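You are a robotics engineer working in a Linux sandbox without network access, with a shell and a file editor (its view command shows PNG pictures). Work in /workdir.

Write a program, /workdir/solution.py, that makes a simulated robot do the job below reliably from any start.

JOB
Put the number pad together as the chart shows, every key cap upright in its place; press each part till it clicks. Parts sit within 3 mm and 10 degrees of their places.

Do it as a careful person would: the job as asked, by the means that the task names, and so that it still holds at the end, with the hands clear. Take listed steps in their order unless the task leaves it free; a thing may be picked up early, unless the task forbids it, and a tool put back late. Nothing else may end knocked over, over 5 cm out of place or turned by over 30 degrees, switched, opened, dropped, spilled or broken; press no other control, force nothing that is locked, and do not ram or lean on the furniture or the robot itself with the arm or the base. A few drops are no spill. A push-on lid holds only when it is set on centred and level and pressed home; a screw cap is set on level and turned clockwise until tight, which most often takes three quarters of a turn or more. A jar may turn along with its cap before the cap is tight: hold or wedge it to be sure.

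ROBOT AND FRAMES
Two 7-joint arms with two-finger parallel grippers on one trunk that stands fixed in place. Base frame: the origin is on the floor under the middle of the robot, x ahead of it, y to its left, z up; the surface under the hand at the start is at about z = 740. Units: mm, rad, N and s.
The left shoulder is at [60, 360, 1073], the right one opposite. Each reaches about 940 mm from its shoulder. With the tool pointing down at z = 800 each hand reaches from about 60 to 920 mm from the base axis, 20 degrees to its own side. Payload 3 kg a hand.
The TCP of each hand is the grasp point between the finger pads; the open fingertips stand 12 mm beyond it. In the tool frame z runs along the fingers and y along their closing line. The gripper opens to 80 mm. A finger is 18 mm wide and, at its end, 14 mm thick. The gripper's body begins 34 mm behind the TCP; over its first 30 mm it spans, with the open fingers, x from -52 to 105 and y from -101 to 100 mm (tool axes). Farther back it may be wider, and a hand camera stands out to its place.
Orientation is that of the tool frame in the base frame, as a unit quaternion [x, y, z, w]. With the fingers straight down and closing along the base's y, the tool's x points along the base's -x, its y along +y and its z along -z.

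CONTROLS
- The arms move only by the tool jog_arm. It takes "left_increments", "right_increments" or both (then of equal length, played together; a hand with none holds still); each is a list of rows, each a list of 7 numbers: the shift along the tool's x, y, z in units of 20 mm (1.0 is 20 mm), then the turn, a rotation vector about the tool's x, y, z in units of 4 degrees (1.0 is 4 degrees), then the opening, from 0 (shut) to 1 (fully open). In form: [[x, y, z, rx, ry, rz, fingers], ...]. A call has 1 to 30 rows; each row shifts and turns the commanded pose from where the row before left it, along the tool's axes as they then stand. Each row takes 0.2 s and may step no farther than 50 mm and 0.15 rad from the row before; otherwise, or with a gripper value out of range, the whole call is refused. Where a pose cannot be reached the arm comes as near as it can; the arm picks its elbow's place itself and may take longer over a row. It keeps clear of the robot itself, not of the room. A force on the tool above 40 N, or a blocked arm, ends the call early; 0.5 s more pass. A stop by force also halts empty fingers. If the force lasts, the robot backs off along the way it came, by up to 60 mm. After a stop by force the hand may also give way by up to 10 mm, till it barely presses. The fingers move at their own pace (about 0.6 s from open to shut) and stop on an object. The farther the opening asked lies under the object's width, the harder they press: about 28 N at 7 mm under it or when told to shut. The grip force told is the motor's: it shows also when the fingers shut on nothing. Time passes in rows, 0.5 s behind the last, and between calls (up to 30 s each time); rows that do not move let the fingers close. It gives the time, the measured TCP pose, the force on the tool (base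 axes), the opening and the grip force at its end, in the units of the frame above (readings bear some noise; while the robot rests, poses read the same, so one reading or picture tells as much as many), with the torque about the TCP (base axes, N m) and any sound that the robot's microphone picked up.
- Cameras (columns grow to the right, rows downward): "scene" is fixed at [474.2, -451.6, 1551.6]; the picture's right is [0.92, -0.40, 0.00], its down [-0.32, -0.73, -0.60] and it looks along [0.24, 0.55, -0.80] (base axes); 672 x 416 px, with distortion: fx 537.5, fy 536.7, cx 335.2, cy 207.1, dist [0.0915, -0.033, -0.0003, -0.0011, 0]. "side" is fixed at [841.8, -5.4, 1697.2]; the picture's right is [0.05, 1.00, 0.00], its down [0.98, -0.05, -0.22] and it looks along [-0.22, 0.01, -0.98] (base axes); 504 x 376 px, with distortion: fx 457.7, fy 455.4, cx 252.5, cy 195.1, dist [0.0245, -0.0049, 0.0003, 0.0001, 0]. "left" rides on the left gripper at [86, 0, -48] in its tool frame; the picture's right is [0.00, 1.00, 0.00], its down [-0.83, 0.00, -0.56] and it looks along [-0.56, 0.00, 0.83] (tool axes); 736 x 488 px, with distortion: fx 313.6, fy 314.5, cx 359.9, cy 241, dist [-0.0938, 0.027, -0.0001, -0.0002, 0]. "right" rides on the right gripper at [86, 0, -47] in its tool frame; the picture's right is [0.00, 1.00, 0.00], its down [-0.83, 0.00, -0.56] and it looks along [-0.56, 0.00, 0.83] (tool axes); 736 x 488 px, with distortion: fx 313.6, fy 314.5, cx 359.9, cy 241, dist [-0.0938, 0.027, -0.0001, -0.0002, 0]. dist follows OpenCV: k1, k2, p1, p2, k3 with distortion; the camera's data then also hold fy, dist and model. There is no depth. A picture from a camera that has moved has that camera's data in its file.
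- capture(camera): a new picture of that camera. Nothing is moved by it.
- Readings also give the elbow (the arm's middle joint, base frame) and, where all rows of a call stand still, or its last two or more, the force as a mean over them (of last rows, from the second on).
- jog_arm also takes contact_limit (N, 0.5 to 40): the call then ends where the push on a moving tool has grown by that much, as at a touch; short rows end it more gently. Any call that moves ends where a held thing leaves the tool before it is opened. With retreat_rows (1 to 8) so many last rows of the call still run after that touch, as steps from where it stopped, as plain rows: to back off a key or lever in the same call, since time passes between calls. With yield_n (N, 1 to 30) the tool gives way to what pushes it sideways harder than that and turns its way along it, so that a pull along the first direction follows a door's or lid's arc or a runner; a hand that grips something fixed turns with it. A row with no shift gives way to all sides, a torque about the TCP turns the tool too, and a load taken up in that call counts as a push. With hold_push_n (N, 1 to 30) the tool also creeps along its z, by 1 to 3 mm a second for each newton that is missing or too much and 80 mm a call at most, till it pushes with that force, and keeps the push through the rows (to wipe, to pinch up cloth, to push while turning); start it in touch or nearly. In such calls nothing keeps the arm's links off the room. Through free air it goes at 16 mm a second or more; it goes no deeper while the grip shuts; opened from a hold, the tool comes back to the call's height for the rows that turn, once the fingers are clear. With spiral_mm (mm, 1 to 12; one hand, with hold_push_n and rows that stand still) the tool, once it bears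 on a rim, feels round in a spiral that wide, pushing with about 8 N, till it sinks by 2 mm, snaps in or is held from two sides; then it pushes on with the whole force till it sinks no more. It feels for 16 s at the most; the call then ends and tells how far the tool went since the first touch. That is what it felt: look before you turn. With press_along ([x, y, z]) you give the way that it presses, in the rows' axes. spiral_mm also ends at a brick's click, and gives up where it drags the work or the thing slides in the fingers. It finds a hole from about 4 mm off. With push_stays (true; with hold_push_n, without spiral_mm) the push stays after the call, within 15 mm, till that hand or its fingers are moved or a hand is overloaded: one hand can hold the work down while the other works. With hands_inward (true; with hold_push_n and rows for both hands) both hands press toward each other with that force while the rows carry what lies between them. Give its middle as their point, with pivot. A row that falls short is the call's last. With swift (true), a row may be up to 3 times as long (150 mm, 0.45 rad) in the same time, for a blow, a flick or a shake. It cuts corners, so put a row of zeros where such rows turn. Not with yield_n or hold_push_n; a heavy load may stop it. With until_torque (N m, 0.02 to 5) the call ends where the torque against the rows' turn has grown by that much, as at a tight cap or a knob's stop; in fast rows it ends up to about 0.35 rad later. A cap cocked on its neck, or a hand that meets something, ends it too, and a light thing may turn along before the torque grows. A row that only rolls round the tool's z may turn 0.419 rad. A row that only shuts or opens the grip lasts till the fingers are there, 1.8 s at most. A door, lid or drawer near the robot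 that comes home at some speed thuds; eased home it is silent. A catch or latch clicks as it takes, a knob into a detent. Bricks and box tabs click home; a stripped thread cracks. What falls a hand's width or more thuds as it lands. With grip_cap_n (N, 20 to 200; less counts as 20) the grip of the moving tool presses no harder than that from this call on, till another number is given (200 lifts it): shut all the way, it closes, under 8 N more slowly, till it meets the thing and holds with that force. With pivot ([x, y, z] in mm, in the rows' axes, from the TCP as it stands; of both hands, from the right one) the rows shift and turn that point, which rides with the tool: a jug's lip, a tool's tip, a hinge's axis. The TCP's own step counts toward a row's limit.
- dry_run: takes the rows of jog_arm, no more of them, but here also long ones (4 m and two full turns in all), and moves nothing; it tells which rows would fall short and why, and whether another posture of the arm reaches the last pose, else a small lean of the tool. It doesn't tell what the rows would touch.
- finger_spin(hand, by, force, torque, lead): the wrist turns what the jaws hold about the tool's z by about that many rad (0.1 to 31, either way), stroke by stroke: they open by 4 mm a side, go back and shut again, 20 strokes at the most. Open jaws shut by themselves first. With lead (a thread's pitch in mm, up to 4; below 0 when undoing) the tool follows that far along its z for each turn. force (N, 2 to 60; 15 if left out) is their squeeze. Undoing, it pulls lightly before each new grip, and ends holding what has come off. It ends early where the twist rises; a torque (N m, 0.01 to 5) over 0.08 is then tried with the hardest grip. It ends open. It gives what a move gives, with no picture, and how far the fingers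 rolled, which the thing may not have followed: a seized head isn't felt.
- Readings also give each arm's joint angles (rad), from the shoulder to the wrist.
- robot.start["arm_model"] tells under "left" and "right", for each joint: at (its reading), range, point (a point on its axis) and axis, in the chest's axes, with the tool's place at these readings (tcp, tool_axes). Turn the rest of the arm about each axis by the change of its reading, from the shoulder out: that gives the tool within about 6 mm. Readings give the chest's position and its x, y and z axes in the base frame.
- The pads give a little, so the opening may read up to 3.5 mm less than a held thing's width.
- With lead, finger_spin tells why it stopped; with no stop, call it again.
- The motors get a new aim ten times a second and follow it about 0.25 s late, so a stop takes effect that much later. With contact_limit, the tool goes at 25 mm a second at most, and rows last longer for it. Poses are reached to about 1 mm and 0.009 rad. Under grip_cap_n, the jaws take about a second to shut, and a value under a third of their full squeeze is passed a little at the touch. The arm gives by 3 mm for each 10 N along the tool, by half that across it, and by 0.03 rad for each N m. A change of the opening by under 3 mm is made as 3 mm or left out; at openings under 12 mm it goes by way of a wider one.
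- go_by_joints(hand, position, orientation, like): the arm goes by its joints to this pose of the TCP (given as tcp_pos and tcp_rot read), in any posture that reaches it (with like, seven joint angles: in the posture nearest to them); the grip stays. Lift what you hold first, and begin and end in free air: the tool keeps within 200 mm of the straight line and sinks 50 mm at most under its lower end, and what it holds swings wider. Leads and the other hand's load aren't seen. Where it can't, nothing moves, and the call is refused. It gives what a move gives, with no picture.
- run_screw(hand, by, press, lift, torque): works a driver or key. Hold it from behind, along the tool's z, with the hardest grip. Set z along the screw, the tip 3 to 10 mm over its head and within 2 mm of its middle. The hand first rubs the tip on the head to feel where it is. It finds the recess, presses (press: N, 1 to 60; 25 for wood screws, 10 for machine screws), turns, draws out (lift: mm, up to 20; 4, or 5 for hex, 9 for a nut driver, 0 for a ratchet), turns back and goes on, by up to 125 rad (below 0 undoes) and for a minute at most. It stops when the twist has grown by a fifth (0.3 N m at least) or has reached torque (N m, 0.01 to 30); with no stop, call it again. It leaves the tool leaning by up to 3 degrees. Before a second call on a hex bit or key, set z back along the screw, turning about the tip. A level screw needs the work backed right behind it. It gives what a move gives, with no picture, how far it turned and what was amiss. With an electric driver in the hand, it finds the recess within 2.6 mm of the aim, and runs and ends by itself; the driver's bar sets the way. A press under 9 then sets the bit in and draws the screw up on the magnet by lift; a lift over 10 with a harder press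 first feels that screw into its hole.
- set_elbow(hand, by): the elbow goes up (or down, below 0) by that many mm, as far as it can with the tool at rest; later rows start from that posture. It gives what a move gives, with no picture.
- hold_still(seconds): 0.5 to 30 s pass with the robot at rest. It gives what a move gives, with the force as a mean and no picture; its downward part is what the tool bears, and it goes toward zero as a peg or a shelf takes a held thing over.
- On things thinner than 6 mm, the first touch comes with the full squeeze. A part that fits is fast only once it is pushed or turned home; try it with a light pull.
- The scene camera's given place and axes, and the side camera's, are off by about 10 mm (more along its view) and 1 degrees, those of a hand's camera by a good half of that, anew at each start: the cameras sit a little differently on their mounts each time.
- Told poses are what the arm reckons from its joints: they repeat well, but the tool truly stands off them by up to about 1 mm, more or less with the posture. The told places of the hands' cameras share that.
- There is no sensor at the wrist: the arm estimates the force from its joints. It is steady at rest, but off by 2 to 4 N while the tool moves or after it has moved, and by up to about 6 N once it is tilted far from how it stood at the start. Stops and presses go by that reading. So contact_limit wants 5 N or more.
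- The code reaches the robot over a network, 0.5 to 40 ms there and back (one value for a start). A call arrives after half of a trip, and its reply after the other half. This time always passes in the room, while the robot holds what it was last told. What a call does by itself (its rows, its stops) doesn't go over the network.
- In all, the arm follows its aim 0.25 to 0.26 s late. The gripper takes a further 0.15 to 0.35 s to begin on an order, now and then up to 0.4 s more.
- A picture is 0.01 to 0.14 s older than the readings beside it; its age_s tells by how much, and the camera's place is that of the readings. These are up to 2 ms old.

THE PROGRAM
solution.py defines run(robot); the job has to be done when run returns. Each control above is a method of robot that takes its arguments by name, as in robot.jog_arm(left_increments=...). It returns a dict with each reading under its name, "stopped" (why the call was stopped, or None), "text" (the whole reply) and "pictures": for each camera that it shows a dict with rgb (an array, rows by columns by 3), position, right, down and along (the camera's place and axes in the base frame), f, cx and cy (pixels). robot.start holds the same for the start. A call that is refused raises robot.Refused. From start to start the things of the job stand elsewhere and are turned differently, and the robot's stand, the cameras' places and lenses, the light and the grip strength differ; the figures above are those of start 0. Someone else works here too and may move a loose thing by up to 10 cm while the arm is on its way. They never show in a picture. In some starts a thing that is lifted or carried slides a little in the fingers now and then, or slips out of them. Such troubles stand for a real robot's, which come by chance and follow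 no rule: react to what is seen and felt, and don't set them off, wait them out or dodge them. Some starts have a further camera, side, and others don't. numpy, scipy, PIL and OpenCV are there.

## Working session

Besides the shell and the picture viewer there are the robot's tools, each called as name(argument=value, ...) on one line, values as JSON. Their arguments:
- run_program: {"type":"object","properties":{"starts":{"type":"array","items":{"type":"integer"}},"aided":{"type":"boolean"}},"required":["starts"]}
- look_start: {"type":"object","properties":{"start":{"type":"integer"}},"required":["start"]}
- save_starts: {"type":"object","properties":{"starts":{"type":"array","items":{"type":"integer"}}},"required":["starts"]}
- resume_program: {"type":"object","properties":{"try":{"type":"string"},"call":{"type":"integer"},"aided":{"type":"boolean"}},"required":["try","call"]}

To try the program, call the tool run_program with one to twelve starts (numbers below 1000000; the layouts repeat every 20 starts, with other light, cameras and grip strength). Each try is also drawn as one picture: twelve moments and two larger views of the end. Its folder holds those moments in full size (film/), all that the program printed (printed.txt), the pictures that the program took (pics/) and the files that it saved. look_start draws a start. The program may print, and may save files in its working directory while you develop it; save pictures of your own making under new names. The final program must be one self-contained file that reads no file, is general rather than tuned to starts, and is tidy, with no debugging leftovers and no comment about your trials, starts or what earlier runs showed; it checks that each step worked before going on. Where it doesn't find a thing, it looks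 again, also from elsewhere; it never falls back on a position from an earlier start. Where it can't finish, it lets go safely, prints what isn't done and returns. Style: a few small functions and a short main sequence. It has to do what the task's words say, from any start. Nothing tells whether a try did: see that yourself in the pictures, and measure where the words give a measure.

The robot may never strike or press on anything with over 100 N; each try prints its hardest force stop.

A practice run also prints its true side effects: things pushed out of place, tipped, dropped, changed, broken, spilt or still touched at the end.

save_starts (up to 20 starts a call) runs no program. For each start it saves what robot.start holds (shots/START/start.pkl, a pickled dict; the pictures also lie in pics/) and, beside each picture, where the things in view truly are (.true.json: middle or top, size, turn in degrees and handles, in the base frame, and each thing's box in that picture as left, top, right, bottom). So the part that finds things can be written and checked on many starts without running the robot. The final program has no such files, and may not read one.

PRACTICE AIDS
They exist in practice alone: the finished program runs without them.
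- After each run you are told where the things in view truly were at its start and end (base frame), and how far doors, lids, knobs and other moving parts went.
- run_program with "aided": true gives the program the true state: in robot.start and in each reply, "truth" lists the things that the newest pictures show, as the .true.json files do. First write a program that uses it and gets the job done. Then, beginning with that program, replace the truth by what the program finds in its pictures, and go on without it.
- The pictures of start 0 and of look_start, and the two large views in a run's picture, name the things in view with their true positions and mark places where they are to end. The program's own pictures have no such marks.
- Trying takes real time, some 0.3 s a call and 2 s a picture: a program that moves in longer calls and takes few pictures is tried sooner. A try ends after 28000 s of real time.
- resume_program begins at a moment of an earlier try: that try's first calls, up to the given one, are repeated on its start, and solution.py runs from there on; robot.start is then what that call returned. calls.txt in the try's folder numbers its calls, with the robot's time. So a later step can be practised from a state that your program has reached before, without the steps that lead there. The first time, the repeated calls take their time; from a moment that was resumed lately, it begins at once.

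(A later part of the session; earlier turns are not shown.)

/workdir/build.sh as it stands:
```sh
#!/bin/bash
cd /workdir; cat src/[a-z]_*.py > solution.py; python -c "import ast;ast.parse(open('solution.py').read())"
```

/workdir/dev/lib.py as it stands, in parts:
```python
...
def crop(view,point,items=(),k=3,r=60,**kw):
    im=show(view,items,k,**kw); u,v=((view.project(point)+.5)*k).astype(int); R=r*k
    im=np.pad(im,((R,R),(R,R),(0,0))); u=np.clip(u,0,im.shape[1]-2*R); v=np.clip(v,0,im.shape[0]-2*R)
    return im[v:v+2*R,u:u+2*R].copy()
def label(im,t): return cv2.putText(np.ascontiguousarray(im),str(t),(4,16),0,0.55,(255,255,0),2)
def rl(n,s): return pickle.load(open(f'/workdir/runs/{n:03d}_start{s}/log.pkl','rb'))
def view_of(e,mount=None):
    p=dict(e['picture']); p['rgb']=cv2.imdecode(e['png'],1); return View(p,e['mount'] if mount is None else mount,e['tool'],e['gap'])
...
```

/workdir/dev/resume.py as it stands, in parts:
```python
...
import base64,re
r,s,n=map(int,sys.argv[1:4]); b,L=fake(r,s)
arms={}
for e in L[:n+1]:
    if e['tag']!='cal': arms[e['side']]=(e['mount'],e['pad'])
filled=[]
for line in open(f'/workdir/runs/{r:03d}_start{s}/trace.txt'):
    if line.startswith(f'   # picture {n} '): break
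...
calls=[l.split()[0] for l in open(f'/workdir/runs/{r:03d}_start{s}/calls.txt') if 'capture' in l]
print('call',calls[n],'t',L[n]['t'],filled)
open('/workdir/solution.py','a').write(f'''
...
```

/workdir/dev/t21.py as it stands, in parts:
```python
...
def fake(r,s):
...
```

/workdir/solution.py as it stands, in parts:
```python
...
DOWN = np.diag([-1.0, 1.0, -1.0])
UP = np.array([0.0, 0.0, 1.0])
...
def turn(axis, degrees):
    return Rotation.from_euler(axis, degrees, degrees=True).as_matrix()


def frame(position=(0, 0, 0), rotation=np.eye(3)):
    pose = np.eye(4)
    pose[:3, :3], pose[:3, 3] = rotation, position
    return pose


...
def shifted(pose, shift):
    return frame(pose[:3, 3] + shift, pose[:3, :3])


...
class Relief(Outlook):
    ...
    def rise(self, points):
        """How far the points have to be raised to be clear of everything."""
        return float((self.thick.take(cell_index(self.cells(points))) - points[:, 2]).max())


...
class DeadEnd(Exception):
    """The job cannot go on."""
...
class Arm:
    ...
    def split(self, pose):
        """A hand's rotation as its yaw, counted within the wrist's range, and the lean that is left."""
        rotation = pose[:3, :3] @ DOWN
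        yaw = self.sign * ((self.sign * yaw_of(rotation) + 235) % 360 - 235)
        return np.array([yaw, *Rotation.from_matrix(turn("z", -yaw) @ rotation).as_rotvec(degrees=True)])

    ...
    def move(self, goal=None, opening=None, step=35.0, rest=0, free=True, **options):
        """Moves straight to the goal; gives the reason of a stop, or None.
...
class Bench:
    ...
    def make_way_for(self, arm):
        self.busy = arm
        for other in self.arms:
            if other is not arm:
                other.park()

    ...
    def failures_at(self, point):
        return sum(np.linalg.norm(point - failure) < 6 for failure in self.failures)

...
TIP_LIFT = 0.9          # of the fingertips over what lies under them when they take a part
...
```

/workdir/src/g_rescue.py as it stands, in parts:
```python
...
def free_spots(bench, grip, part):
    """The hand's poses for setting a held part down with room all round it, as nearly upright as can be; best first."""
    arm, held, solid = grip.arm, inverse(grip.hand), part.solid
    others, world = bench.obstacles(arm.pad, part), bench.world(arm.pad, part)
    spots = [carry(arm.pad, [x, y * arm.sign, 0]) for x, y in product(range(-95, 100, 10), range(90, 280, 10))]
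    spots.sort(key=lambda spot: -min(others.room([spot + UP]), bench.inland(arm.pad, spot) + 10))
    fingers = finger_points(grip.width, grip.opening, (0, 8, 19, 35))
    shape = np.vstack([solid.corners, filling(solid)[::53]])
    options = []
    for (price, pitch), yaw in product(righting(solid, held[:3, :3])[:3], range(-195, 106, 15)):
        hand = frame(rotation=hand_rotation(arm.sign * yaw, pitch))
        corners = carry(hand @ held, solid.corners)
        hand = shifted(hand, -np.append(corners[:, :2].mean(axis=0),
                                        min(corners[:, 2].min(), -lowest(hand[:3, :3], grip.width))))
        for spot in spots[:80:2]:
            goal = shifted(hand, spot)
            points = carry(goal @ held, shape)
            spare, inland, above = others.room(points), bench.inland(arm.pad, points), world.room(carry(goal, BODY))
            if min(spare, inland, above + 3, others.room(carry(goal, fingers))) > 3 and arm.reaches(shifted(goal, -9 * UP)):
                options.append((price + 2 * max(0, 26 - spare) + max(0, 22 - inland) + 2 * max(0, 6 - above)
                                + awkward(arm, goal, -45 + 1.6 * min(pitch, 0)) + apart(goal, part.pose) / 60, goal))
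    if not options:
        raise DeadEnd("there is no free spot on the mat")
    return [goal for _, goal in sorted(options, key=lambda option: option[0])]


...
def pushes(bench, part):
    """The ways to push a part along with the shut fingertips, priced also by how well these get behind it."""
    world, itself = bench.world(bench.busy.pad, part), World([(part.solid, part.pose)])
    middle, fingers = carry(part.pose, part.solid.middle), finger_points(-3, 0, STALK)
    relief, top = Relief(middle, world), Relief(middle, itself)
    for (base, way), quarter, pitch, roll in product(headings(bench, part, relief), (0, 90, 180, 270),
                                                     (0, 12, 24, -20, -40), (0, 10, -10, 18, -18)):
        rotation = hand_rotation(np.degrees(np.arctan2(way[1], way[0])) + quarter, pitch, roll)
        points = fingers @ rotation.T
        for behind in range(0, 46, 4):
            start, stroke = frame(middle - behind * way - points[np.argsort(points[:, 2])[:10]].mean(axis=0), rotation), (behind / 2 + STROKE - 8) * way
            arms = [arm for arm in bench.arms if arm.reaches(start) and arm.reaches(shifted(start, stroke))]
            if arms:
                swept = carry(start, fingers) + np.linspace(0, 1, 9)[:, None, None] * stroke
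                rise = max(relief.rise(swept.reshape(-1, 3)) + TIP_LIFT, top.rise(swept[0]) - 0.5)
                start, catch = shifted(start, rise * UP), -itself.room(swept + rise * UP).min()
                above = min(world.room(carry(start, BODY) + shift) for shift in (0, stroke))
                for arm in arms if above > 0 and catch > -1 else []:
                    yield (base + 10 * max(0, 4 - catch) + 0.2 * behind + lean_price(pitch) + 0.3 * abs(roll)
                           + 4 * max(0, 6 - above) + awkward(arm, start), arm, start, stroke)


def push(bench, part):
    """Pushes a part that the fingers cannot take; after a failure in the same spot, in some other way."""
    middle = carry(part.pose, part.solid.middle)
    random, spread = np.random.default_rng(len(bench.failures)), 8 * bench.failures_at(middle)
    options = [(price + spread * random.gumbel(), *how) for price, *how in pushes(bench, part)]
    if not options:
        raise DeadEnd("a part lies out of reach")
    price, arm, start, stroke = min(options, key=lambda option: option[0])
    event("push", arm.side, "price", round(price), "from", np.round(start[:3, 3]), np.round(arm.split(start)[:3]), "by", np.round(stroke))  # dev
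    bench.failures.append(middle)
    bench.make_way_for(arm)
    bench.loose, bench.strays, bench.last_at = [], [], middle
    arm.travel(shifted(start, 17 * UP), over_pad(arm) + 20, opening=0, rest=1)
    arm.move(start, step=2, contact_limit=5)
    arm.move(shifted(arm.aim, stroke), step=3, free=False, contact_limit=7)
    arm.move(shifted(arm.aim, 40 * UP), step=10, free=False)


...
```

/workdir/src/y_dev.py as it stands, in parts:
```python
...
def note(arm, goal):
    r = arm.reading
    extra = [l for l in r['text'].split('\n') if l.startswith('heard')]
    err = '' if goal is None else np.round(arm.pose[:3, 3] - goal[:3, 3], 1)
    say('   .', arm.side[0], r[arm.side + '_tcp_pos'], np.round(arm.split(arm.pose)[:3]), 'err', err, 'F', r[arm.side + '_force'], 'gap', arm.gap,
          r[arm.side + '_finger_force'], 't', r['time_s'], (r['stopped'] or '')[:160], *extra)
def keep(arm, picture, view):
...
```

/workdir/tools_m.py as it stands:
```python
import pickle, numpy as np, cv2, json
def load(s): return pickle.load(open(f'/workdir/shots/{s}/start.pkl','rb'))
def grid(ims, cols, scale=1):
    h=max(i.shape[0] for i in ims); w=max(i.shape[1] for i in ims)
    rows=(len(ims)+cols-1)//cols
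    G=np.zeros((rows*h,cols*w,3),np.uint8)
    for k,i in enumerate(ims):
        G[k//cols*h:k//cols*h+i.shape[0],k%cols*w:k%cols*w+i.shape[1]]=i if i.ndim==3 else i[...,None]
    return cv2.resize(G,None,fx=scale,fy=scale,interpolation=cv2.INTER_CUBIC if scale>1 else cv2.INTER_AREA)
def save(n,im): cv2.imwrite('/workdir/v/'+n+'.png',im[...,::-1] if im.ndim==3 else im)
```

```bash
cd /workdir && grep -c "snap\|click" runs/022_start2/trace.txt; grep -n "heard" runs/022_start2/trace.txt | sed 's/stopped in.*heard/ STOP heard/' | cut -c1-200 | head; sed -n 125,142p runs/022_start2/trace.txt | cut -c1-170; awk '/picture 40 /,/picture 41 /' runs/022_start2/trace.txt | cut -c1-190;  tail -30 runs/022_start2/trace.txt | cut -c1-200
cd dev && cat > t30.py <<'E'
from lib import *
L=rl(22,2); ims=[]
for i in (35,36,37,38,39,40):
    v=view_of(L[i]); ims.append(label(crop(v,np.array([749,14,776.]),k=3,r=66,tint=False),f"{i} {L[i]['tag']}"))
save('t30',grid(ims,3))
E
python t30.py
```

```text
2
117:   . r [755.8, 8.0, 795.5] [-0.  8. -8.] err [ 0.2  0.5 20.3] F [-0.5, -0.9, 3.0] gap 0.0 2.5 t 1336.6  STOP heard: snap
407:   . l [730.5, 10.1, 796.2] [-15. -10.  -0.] err [-0.1  0.6  0.5] F [1.1, 1.3, 3.8] gap 0.4 0.1 t 1800.6  heard: snap
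   . l [726.8, 112.7, 808.8] [ 0.  0. -0.] err  F [0.6, -1.2, 0.7] gap 23.9 0.1 t 1345.7 
   # picture 23 over 7
seen [728.19 112.19 750.7    1.18   0.  ] 0.93 0.010772778821509016
   . l [726.8, 112.0, 781.4] [ 1. -0. -0.] err [ 0.1 -0.2  0.7] F [1.0, 0.2, -0.1] gap 23.9 0.1 t 1347.2 
   . l [726.8, 112.0, 767.3] [ 1. -0. -0.] err [ 0.1 -0.2 -0.4] F [0.1, -0.4, -1.4] gap 23.9 0.0 t 1348.5 
   . l [726.9, 112.1, 763.7] [1. 0. 0.] err [ 0.2 -0.1  0. ] F [0.1, 0.3, 0.1] gap 23.9 0.0 t 1349.4 
   . l [727.0, 112.1, 764.0] [1. 0. 0.] err  F [0.6, -0.3, -0.5] gap 16.7 17.8 t 1351.3 
   . l [727.0, 112.1, 764.0] [1. 0. 0.] err  F [0.6, -0.3, -0.6] gap 16.7 17.5 t 1352.2 
   # picture 24 grip
grip [-0.06  0.01  0.   -0.    0.  ] 1.0 gap 16.7
   . l [727.5, 112.1, 809.4] [1. 0. 0.] err [ 0.8 -0.1  0.4] F [1.7, -0.3, 0.1] gap 16.7 17.5 t 1353.2 
   . l [738.8, 25.0, 830.6] [0. 0. 0.] err [-0.5  1.2  0.6] F [0.4, 0.0, 0.3] gap 16.7 17.1 t 1355.0 
   . l [739.2, 24.0, 830.9] [0. 0. 0.] err  F [0.6, 0.2, 0.9] gap 28.6 0.1 t 1357.3 
   . l [738.3, 23.8, 829.9] [0. 0. 0.] err  F [-1.5, -0.7, 0.9] gap 33.7 0.1 t 1359.0 
   . l [738.3, 23.8, 829.9] [0. 0. 0.] err [-1.   0.  -0.1] F [-1.5, -0.5, 0.9] gap 33.7 0.1 t 1359.7 
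EVENT 7 TROUBLE dropped on purpose
   . l [785.5, 32.6, 844.7] [-0.  0.  0.] err [ 0.5 -0.3  0.5] F [0.3, -1.3, -0.1] gap 0.0 19.7 t 1361.0 
   . l [785.4, 32.5, 844.6] [-0. -0.  0.] err  F [-0.2, -1.0, -0.1] gap 0.0 19.1 t 1361.9 
   # picture 40 hunt
EVENT 7 locate at [739.  24.] 0 [749.65  14.17 772.4  -94.88   0.28] 0.81
EVENT 7 push left price 38 from [756.   9. 798.] [-75.  18.  20.] by [-5. 19.  0.]
   . l [756.0, 7.9, 846.5] [-75.  18.  20.] err [-0.5 -1.4  0.2] F [0.4, -1.3, 0.5] gap 0.0 0.0 t 1446.8 
   . l [756.2, 10.5, 815.5] [-75.  18.  20.] err [-0.3  1.2  0.2] F [1.0, 0.3, -0.4] gap 0.0 0.1 t 1447.7 
   . l [757.7, 8.7, 799.2] [-75.  18.  20.] err [ 1.2 -0.6  0.9] F [2.0, -0.6, 2.7] gap 0.0 0.3 t 1450.0 
   . l [755.6, 10.7, 799.5] [-75.  18.  20.] err [  4.3 -17.9   1.2] F [1.7, -2.9, 5.0] gap 0.0 0.2 t 1451.2 stopped in row 4 (left hand): the force on the tool changed by as much as was ask
   . l [756.9, 11.7, 837.9] [-75.  18.  20.] err [ 1.3  1.  -1.6] F [2.5, -0.8, 0.8] gap 0.0 0.1 t 1452.5 
   . l [701.9, 169.5, 835.5] [ 0. -0.  0.] err [-0.6  0.2  0.3] F [-0.2, -1.1, 1.3] gap 79.9 0.1 t 1455.6 
   . l [701.8, 169.1, 835.3] [-0. -0. -0.] err  F [-0.3, -1.1, 1.3] gap 79.9 0.1 t 1456.5 
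   # picture 41 survey
   . l [772.3, 13.4, 851.1] [ 0. -0. -0.] err  F [-0.8, -1.9, 0.5] gap 79.9 0.1 t 8795.8 
   # picture 1260 hunt
   . l [744.6, 17.6, 852.4] [-45.   0. -18.] err [-0.8  0.4 -0.9] F [0.0, 1.6, 1.4] gap 79.9 0.0 t 8797.9 
   . l [744.7, 17.7, 852.4] [-45.   0. -18.] err  F [0.1, 1.9, 1.3] gap 79.9 0.0 t 8798.8 
   # picture 1261 hunt
   . l [749.7, -9.7, 850.9] [-90.   0.   0.] err [ 0.4 -0.1  0.4] F [-0.1, 0.4, 0.2] gap 79.9 0.1 t 8801.0 
   . l [749.7, -9.7, 851.1] [-90.   0.   0.] err  F [0.2, 0.3, 0.0] gap 79.9 0.0 t 8801.9 
   # picture 1262 hunt
   . l [745.7, 10.9, 853.7] [-135.    0.  -12.] err [-0.7  0.4  0.3] F [0.0, 0.3, -0.9] gap 79.9 0.0 t 8804.0 
   . l [745.8, 10.9, 853.5] [-135.    0.  -12.] err  F [0.2, 0.2, -1.0] gap 79.9 0.1 t 8804.9 
   # picture 1263 hunt
   . l [734.8, 11.5, 852.6] [-175.    0.   -5.] err [ 0.7 -0.5  0.4] F [1.5, -0.5, 1.3] gap 79.9 0.1 t 8806.8 
   . l [734.8, 11.7, 852.3] [-175.    0.   -5.] err  F [1.7, -0.5, 1.3] gap 79.9 0.1 t 8807.8 
   # picture 1264 hunt
EVENT 7 locate at [749.  13.] 0 [749.4   13.16 771.22 -90.44   2.95] 0.8
EVENT 7 push right price -1463 from [715.  18. 793.] [180. -17.  40.] by [32.  0.  0.]
   . l [499.8, 340.6, 979.2] [ 0. -0. -0.] err [-0.2  0.6 -0.8] F [1.5, 0.9, 1.0] gap 79.9 0.1 t 8835.5 
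   . r [715.9, 16.2, 840.3] [180. -17.  40.] err [ 1.  -1.7 -3.1] F [0.7, -1.4, 1.7] gap 0.0 0.2 t 8841.6 
   . r [714.6, 18.4, 810.3] [180. -17.  40.] err [-0.3  0.5  0.3] F [0.9, -2.1, 1.3] gap 0.0 0.0 t 8842.5 
   . r [714.5, 17.9, 792.7] [180. -17.  40.] err [-0.4  0.  -0.3] F [1.5, -0.2, 2.0] gap 0.0 0.0 t 8844.8 
   . r [730.2, 18.3, 792.6] [180. -17.  40.] err [-16.7   0.4  -0.4] F [-1.1, -1.1, 2.9] gap 0.0 0.0 t 8847.9 stopped in row 7 (right hand): the force on the tool changed by as much as was asked; the 
   . r [730.1, 17.3, 832.0] [180. -17.  40.] err [-0.1 -1.  -0.6] F [1.7, -0.8, 1.4] gap 0.0 0.0 t 8849.3 
   . r [727.2, 1.1, 833.8] [161. -16.  36.] err [ 28.8 174.9  -0.7] F [1.6, 0.0, 1.2] gap 79.6 0.2 t 8850.7 
   . r [727.3, 0.9, 833.9] [161. -16.  36.] err [ 28.9 174.7  -0.6] F [1.6, -0.2, 0.7] gap 79.6 0.0 t 8851.4 
   . r [727.5, 0.2, 833.8] [160. -16.  36.] err [ 29.1 174.   -0.7] F [1.1, -0.3, 0.6] gap 79.6 0.1 t 8852.1 
EVENT 7 TROUBLE the right hand did not get to [ 698. -174.  834.]
   . r [727.4, 0.2, 833.7] [160. -16.  36.] err [  4.  -58.4  -9.8] F [1.1, -0.3, 0.5] gap 40.3 0.1 t 8853.3 
   . r [727.4, 0.3, 833.7] [160. -16.  36.] err [  4.  -58.3  -9.8] F [1.1, -0.4, 0.5] gap 13.7 0.1 t 8854.0 
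   . r [726.2, -2.0, 834.6] [159. -16.  36.] err [ 226.2  338.  -145.4] F [1.0, -0.3, 1.5] gap 0.0 19.5 t 8854.7 
   . r [724.4, -4.8, 835.2] [158. -16.  36.] err [ 224.4  335.2 -144.8] F [1.3, -1.3, 1.2] gap 0.0 19.5 t 8855.6 
```

View /workdir/v/t30.png

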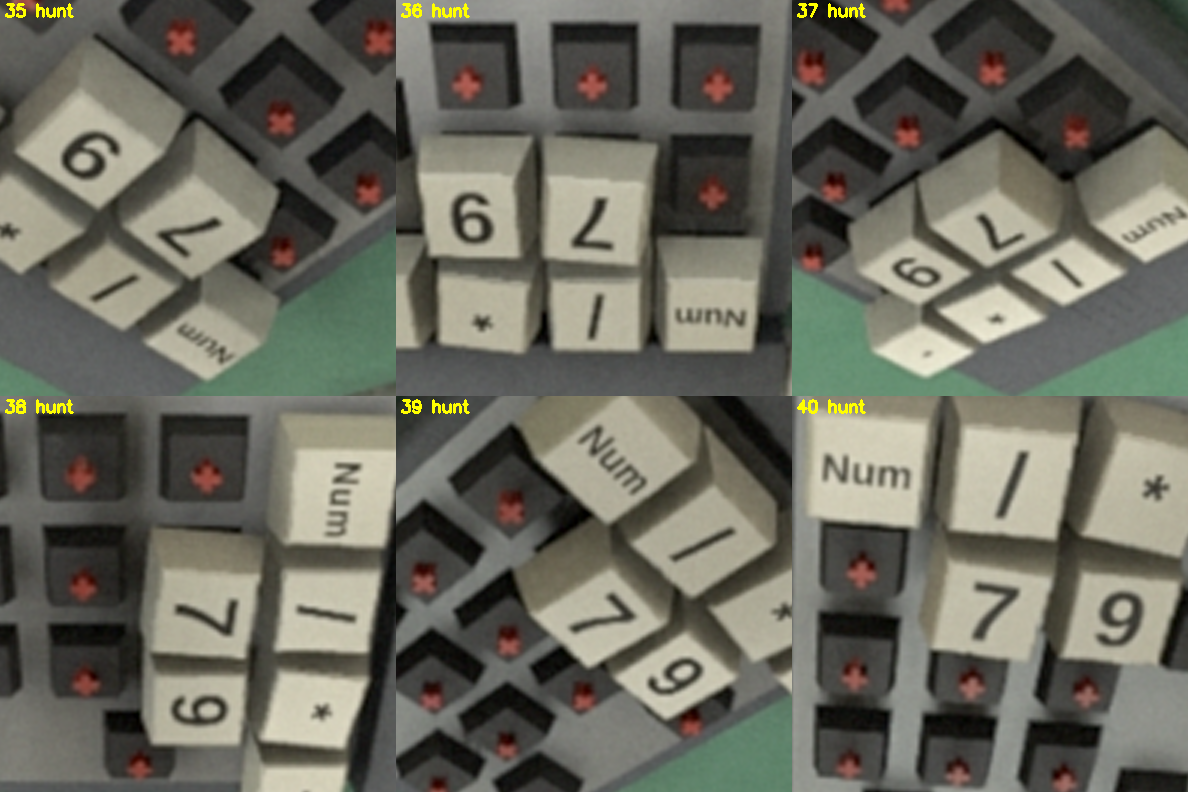

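```bash
cd /workdir && python - <<'E'
p='src/g_rescue.py'; s=open(p).read()
s=s.replace("top.rise(swept[0]) - 0.5)","top.rise(swept[0]) + TIP_LIFT)").replace("if above > 0 and catch > -1 else []","if above > 0 and catch > 1.5 else []")
s=s.replace('''    if not options:
        raise DeadEnd("a part lies out of reach")''','''    if not options or bench.failures_at(middle) > 7:
        raise DeadEnd("a part lies where the fingers cannot get it")''')
s=s.replace('''    arm.move(start, step=2, contact_limit=5)
    arm.move(shifted(arm.aim, stroke), step=3, free=False, contact_limit=7)
''','''    if not arm.move(start, step=2, contact_limit=5) and arm.move(shifted(start, stroke), step=2, contact_limit=6):
        # It has caught on something: tip it over that.
        arm.move(shifted(arm.aim, 10 * stroke / np.linalg.norm(stroke) + 16 * UP), step=2, free=False, contact_limit=12)
''')
s=s.replace("8 * bench.failures_at(middle)","3 * bench.failures_at(middle)")
open(p,'w').write(s)
p='src/y_dev.py'; s=open(p).read()
s=s.replace("r[arm.side + '_finger_force'], 't', r['time_s'],","r[arm.side + '_finger_force'], 't', r['time_s'], 'q', np.round(r[arm.side + '_joint angles'], 1),")
open(p,'w').write(s)
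p='dev/resume.py'; s=open(p).read()
s=s.replace("r,s,n=map(int,sys.argv[1:4]); b,L=fake(r,s)","r,s,n=map(int,sys.argv[1:4]); import os; base=int(os.environ.get('BASE',r)); b,L0=fake(base,s); L=rl(r,s)")
s=s.replace("for e in L[:n+1]:","for e in (L0 if base!=r else [])+L[:n+1]:")
s=s.replace("filled=[]\n","filled=os.environ['FILLED'].split(',') if 'FILLED' in os.environ else []\n")
s=s.replace("print('call',calls[n]","calls=calls[len(calls)-len(L):]\nprint('call',calls[n]")
open(p,'w').write(s)
E
python -c "
import pickle;m=pickle.load(open('shots/0/start.pkl','rb'))['arm_model']['right'];print([j['range'] for j in m['joints']] if 'joints' in m else m)" | cut -c1-600
head -2 runs/022_start2/calls.txt; ./build.sh && cd dev && BASE=21 FILLED="cell,cell cover,-,Num,*,/" python resume.py 22 2 40 4 && cat >> ../solution.py <<'E'
_ready = get_ready
def get_ready(bench, robot):
    _ready(bench, robot)
    arm = bench.arms[0]; bench.make_way_for(arm)
    def pose(p, yaw, a, b): return frame(p, turn("z", yaw) @ Rotation.from_rotvec([a, b, 0], degrees=True).as_matrix() @ DOWN)
    def q(t): print(t, np.round(arm.pose[:3,3]), np.round(arm.split(arm.pose)), np.round(arm.reading['right_joint angles'],2), arm.reading['right_elbow'], [l for l in arm.reading['text'].split('\n') if not l.startswith(('left_','right_','time_s','chest'))])
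    arm.move(pose([730,17,840],180,-17,40), opening=0); q('there')
    arm.move(pose([698,-174,834],0,0,0)); q('back')
    if arm.pose[1,3] > -160:
        arm.move(shifted(arm.pose, 80*UP)); q('up')
        arm.move(pose(arm.pose[:3,3],arm.split(arm.pose)[0],0,0)); q('upright')
        arm.move(pose([698,-174,860],0,0,0)); q('back')
E
```

```text
{'at': [0.10472, -0.15638, 0.09948, 2.41327, 0.02042, 0.88523, 0.19111], 'range': [[-2.86234, 2.86234], [-1.72788, 1.72788], [-2.86234, 2.86234], [0.10472, 3.03687], [-2.86234, 2.86234], [-0.57596, 3.12414], [-3.64774, 2.07694]], 'point': [[60.0, -360.0, 0.0], [60.0, -360.0, 0.0], [11.1, -365.1, 312.1], [90.9, -348.5, 324.9], [433.5, -280.8, 145.2], [433.5, -280.8, 145.2], [519.8, -264.2, 38.1]], 'axis': [[0.0, 0.0, 1.0], [-0.1045, 0.9945, 0.0], [-0.1548, -0.0163, 0.9878], [-0.2017, 0.9793, -0.0155], [0.7593, 0.1463, -0.634], [-0.189, 0.982, 0.0003], [-0.0013, 0.0, -1.0]], 'slides': [False, Fa
1 1.2 s jog_arm
2 3.9 s jog_arm
call 1060 t 1414.8 ['cell', 'cell cover', '-', 'Num', '*', '/', 'cell', 'cell cover', '-', 'Num', '*', '/', '9']
```

resume_program(try="022_start2", call=1060)

```text
start 2: the program ran to its end; ended at 2125 s after 462 calls; force stops 0; side effects: none; picture: runs/023_start2/film.png
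truly, at the start (base frame, mm): penlight cell middle [849.0, 135.0, 757.0], turned -90.0 degrees; cell cover middle [849.0, -135.0, 755.0], turned -86.0 degrees; key cap middle [672.0, 168.0, 755.0], turned -92.0 degrees; key cap middle [789.0, -157.0, 755.0], turned -68.0 degrees; key cap middle [674.0, 222.0, 755.0], turned -68.0 degrees; key cap middle [787.0, 226.0, 755.0], turned -85.0 degrees; key cap middle [728.0, 113.0, 755.0], turned -89.0 degrees; key cap middle [733.0, -100.0, 755.0], turned 6.0 degrees; key cap middle [673.0, 110.0, 755.0], turned -101.0 degrees; key cap middle [729.0, 227.0, 755.0], turned -82.0 degrees; key cap middle [730.0, 169.0, 755.0], turned -112.0 degrees; key cap middle [729.0, -216.0, 755.0], turned -10.0 degrees; key cap middle [673.0, -216.0, 755.0], turned -75.0 degrees; key cap middle [790.0, -215.0, 755.0], turned -108.0 degrees; key cap middle [731.0, -157.0, 755.0], turned -74.0 degrees; wide key cap middle [790.0, 111.0, 755.0], turned -109.0 degrees
truly, at the end (base frame, mm): penlight cell middle [796.0, 4.0, 760.0], turned -92.0 degrees; cell cover middle [796.0, 4.0, 765.0], turned 90.0 degrees; key cap middle [767.0, 33.0, 776.0], turned -91.0 degrees; key cap middle [767.0, 14.0, 776.0], turned 90.0 degrees; key cap middle [767.0, -6.0, 776.0], turned -98.0 degrees; key cap middle [767.0, -25.0, 776.0], turned -90.0 degrees; key cap middle [748.0, 33.0, 776.0], turned -91.0 degrees; key cap middle [734.0, -100.0, 755.0], turned 6.0 degrees; key cap middle [748.0, -6.0, 776.0], turned -91.0 degrees; key cap middle [729.0, 227.0, 755.0], turned -82.0 degrees; key cap middle [730.0, 169.0, 755.0], turned -112.0 degrees; key cap middle [729.0, -216.0, 755.0], turned -10.0 degrees; key cap middle [673.0, -216.0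, 755.0], turned -75.0 degrees; key cap middle [790.0, -215.0, 755.0], turned -108.0 degrees; key cap middle [731.0, -157.0, 755.0], turned -74.0 degrees; wide key cap middle [790.0, 111.0, 755.0], turned -109.0 degrees
there [733.  15. 839.] [172. -19.  39.   7.] [-2.44 -0.88  2.86  1.71 -0.37 -0.2  -2.14] [300.9, -188.1, 1211.9] ["right joints allow a turn about the tool's z of: [4.189, -2.443]"]
back [ 699. -174.  834.] [ 0.  0. -0.  0.] [-2.2  -0.86  2.37  1.7   0.74  0.9  -0.15] [270.1, -169.0, 1234.0] ["right joints allow a turn about the tool's z of: [2.269, -3.665]"]
7 #13 locate at [739.  24.] 0 [749.79  14.2  772.42 -94.44   0.84] 0.83
7 #13 push right price 56 from [750.  40. 790.] [-0. 10. -0.] by [ -0. -24.   0.]
7 #27 locate at [750.  14.] 0 [739.63  22.47 780.23  13.15 147.37] 1.19
7 #27 rescue left price 173 w 16 from [743.  23. 792.] [-175.   15.   -5.] to [655. 132. 769.] [-105.    0.   45.] tilt 101.07
7 #42 locate at [654. 133.] 0 [604.75  80.26 752.6  -87.9  156.78] 0.24
7 #48 locate at [549. 133.] 0 [606.01  84.78 752.   123.47 137.94] 0.22
7 #54 locate at [654.  27.] 0 [604.49 -13.45 752.39   6.34 158.56] 0.22
7 #60 locate at [654. 238.] 0 [ 604.56  187.34  751.92 -176.26  157.98] 0.23
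7 #66 locate at [760. 133.] 0 [779.41 162.77 759.91 113.27   3.66] 0.12
7 #72 locate at [549.  27.] 0 [ 605.63    4.57  751.93 -135.72  137.35] 0.22
7 #78 locate at [549. 238.] 0 [ 605.33  175.35  751.88 -139.84  137.18] 0.22
7 #84 locate at [760.  27.] 0 [739.96  24.07 779.51 -89.89 142.52] 1.17
7 #84 rescue right price 172 w 18 from [740.  20. 792.] [-73.  15.  35.] to [ 814. -262.  768.] [ 45.  -0. -25.] tilt 80.85
7 #99 locate at [ 814. -263.] 0 [ 821.51 -255.09  758.22   32.59   99.19] 1.12
7 #99 locate at [ 814. -263.] 0 [ 766.04 -309.21  751.17    0.27  108.74] 0.22
7 #99 rescue right price 73 w 17 from [ 826. -252.  766.] [32. -5.  5.] to [ 793. -268.  768.] [ 45.  -0. -25.] tilt 69.19
7 #114 locate at [ 793. -268.] 0 [ 794.67 -265.39  758.46 -133.35   99.07] 1.12
7 #114 rescue right price 51 w 16 from [ 797. -262.  765.] [52.  0. 15.] to [ 791. -269.  765.] [ 45.  -0. -25.] tilt 59.07
Stopped: practice stop.
Not done: the cap in row 3, column 1; the cap in row 5, column 1; the cap in row 5, column 3; the cap in row 4, column 1; the cap in row 4, column 3; the cap in row 4, column 4; the cap in row 3, column 2; the cap in row 2, column 4; the cap in row 2, column 2; the cap in row 3, column 3; the cap in row 4, column 2
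end 2124.8
```

```bash
cd /workdir && f() { sed 's/stopped in row \([0-9]*\).*asked.*/ FORCE \1/; s/  */ /g' | cut -c1-175; }; awk '/picture 13 /,/picture 14 /' runs/023_start2/trace.txt | f | head -10;  awk '/picture 27 /,/picture 29 /' runs/023_start2/trace.txt | f; grep "pad shift\|^print\|^down" runs/023_start2/trace.txt
python - <<'E'
from tools_m import *
import os
S=sorted(int(d) for d in os.listdir('shots') if d.isdigit())[:20]
save('scenes',grid([load(s)['pictures']['scene']['rgb'] for s in S],4,0.5))
E
```

```text
 # picture 13 hunt
EVENT 7 locate at [739. 24.] 0 [749.79 14.2 772.42 -94.44 0.84] 0.83
EVENT 7 push right price 56 from [750. 40. 790.] [-0. 10. -0.] by [ -0. -24. 0.]
 . l [499.8, 340.2, 979.9] [-0. 0. -0.] err [-0.2 0.2 -0.1] F [1.0, -0.4, 1.8] gap 79.9 0.1 t 1506.4 q [-1.9 0.5 2. 2.5 -0.5 0.9 0.4] 
 . r [751.0, 38.6, 835.9] [-0. 10. 0.] err [ 1.3 -1.6 -1.4] F [1.0, -0.7, 0.1] gap 0.0 0.1 t 1509.8 q [-2.2 -1.3 2.3 0.9 1. 1.2 0.2] 
 . r [749.2, 39.9, 806.9] [-0. 10. 0.] err [-0.5 -0.3 -0.4] F [-0.3, 0.4, 1.2] gap 0.0 0.1 t 1510.7 q [-2.2 -1.3 2.3 0.9 1.1 1.2 0.1] 
 . r [750.3, 39.5, 790.9] [ 0. 10. 0.] err [ 0.6 -0.7 0.6] F [-0.1, 0.3, 1.4] gap 0.0 0.1 t 1513.0 q [-2.3 -1.3 2.3 0.9 1.1 1.2 0.1] 
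 . r [749.8, 32.2, 791.2] [ 0. 10. -0.] err [ 0.1 16. 0.9] F [-1.1, 3.4, 1.9] gap 0.0 0.1 t 1515.1 q [-2.2 -1.3 2.3 0.9 1.1 1.1 0.1] FORCE 8
 . r [750.1, 22.8, 807.6] [ 0. 10. -0.] err [0.3 0.6 0.4] F [-0.1, 4.0, 0.9] gap 0.0 0.0 t 1517.6 q [-2.2 -1.3 2.3 1. 1.1 1.1 0.1] 
 . r [750.4, 21.1, 847.0] [ 0. 10. -0.] err [ 0.6 -1.1 -0.2] F [0.8, -0.7, 0.1] gap 0.0 0.1 t 1518.9 q [-2.2 -1.2 2.3 1. 1.1 1.2 0.1] 
 # picture 27 hunt
EVENT 7 locate at [750. 14.] 0 [739.63 22.47 780.23 13.15 147.37] 1.19
EVENT 7 rescue left price 173 w 16 from [743. 23. 792.] [-175. 15. -5.] to [655. 132. 769.] [-105. 0. 45.] tilt 101.07
 . l [742.0, 22.6, 843.2] [-175. 15. -5.] err [-0.7 -0. 0.2] F [-0.3, 1.0, -0.1] gap 34.6 0.0 t 1574.8 q [-0.3 1.3 1.2 1.2 -1. 1.1 -2.3] 
 . l [743.3, 22.2, 821.3] [-175. 15. -5.] err [ 0.6 -0.4 -0.4] F [0.6, 0.6, 0.9] gap 22.5 0.1 t 1575.6 q [-0.2 1.4 1.1 1.2 -1. 1.1 -2.3] 
 . l [742.5, 23.1, 809.2] [-175. 15. -5.] err [-0.2 0.5 0.5] F [1.5, 0.4, 2.0] gap 22.5 0.0 t 1576.5 q [-0.2 1.4 1.1 1.2 -1. 1.1 -2.3] 
 . l [743.5, 23.1, 796.4] [-175. 15. -5.] err [0.8 0.5 0.7] F [1.2, 1.2, 4.3] gap 22.9 1.1 t 1577.8 q [-0.2 1.4 1.1 1.2 -1. 1.1 -2.3] 
 . l [743.3, 22.7, 792.9] [-176. 15. -5.] err [0.6 0.1 1.2] F [-0.5, 2.0, 4.6] gap 22.7 0.0 t 1578.9 q [-0.2 1.4 1.1 1.2 -1. 1.1 -2.3] 
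 . l [743.6, 22.4, 794.3] [-175. 15. -5.] err F [0.0, 4.0, 7.3] gap 7.4 19.7 t 1585.2 q [-0.2 1.4 1.1 1.2 -1. 1.1 -2.3] 
 . l [743.6, 22.4, 794.3] [-175. 15. -5.] err F [0.1, 4.1, 7.3] gap 7.4 18.8 t 1586.1 q [-0.2 1.4 1.1 1.2 -1. 1.1 -2.3] 
 # picture 28 rescue grip
 . l [742.3, 22.5, 832.0] [-175. 15. -5.] err [-0.4 -0.1 -1.7] F [0.7, -0.4, -0.5] gap 0.0 0.2 t 1587.1 q [-0.3 1.4 1.2 1.2 -1. 1.1 -2.3] 
 . l [654.8, 133.1, 834.4] [-105. -0. 45.] err [-0.5 0.7 0.7] F [3.1, -1.4, 0.4] gap 0.0 0.0 t 1590.2 q [ 0. 0.9 0.7 1.6 -1.3 1.5 -0.6] 
 . l [656.0, 131.1, 786.2] [-105. 0. 45.] err [ 0.7 -1.3 -0.2] F [2.3, -0.7, 0.2] gap 0.0 0.1 t 1591.1 q [ 0. 1. 0.7 1.6 -1.3 1.5 -0.6] 
 . l [655.5, 132.3, 765.7] [-105. 0. 45.] err [ 0.2 -0.1 2.3] F [1.8, -0.7, 4.8] gap 0.0 0.1 t 1594.0 q [ 0.1 1. 0.6 1.6 -1.3 1.4 -0.6] 
 . l [655.5, 132.1, 765.7] [-105. 0. 45.] err F [1.1, -1.5, 0.3] gap 5.9 0.0 t 1596.1 q [ 0.1 1. 0.6 1.6 -1.3 1.4 -0.6] 
 . l [654.5, 132.6, 808.2] [-105. 0. 45.] err [-0.8 0.2 -0.6] F [1.8, -0.9, 1.7] gap 5.9 0.1 t 1597.4 q [ 0. 0.9 0.7 1.6 -1.3 1.5 -0.6] 
 . l [654.2, 132.6, 811.8] [-105. 0. 45.] err [-1.1 0.2 -0. ] F [3.0, -1.5, 2.4] gap 5.9 0.0 t 1598.1 q [ 0. 0.9 0.7 1.6 -1.3 1.5 -0.6] 
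 . l [703.3, 169.0, 834.2] [ 0. -0. 0.] err [ 0.8 -0.3 -1. ] F [0.9, 0.7, 0.1] gap 79.9 0.1 t 1602.2 q [-0.3 0.9 0.7 1.7 -0.7 0.9 0.7] 
 . l [703.3, 169.0, 834.2] [-0. -0. 0.] err F [0.9, 0.8, 0.0] gap 79.9 0.1 t 1603.2 q [-0.3 0.9 0.7 1.7 -0.7 0.9 0.7] 
 # picture 29 survey
pad shift [-0.64 -1.35]
down [-0.15 -0.1   0.3  -0.21  0.41] touch 2.0
print [0.99 0.76 0.77]
```

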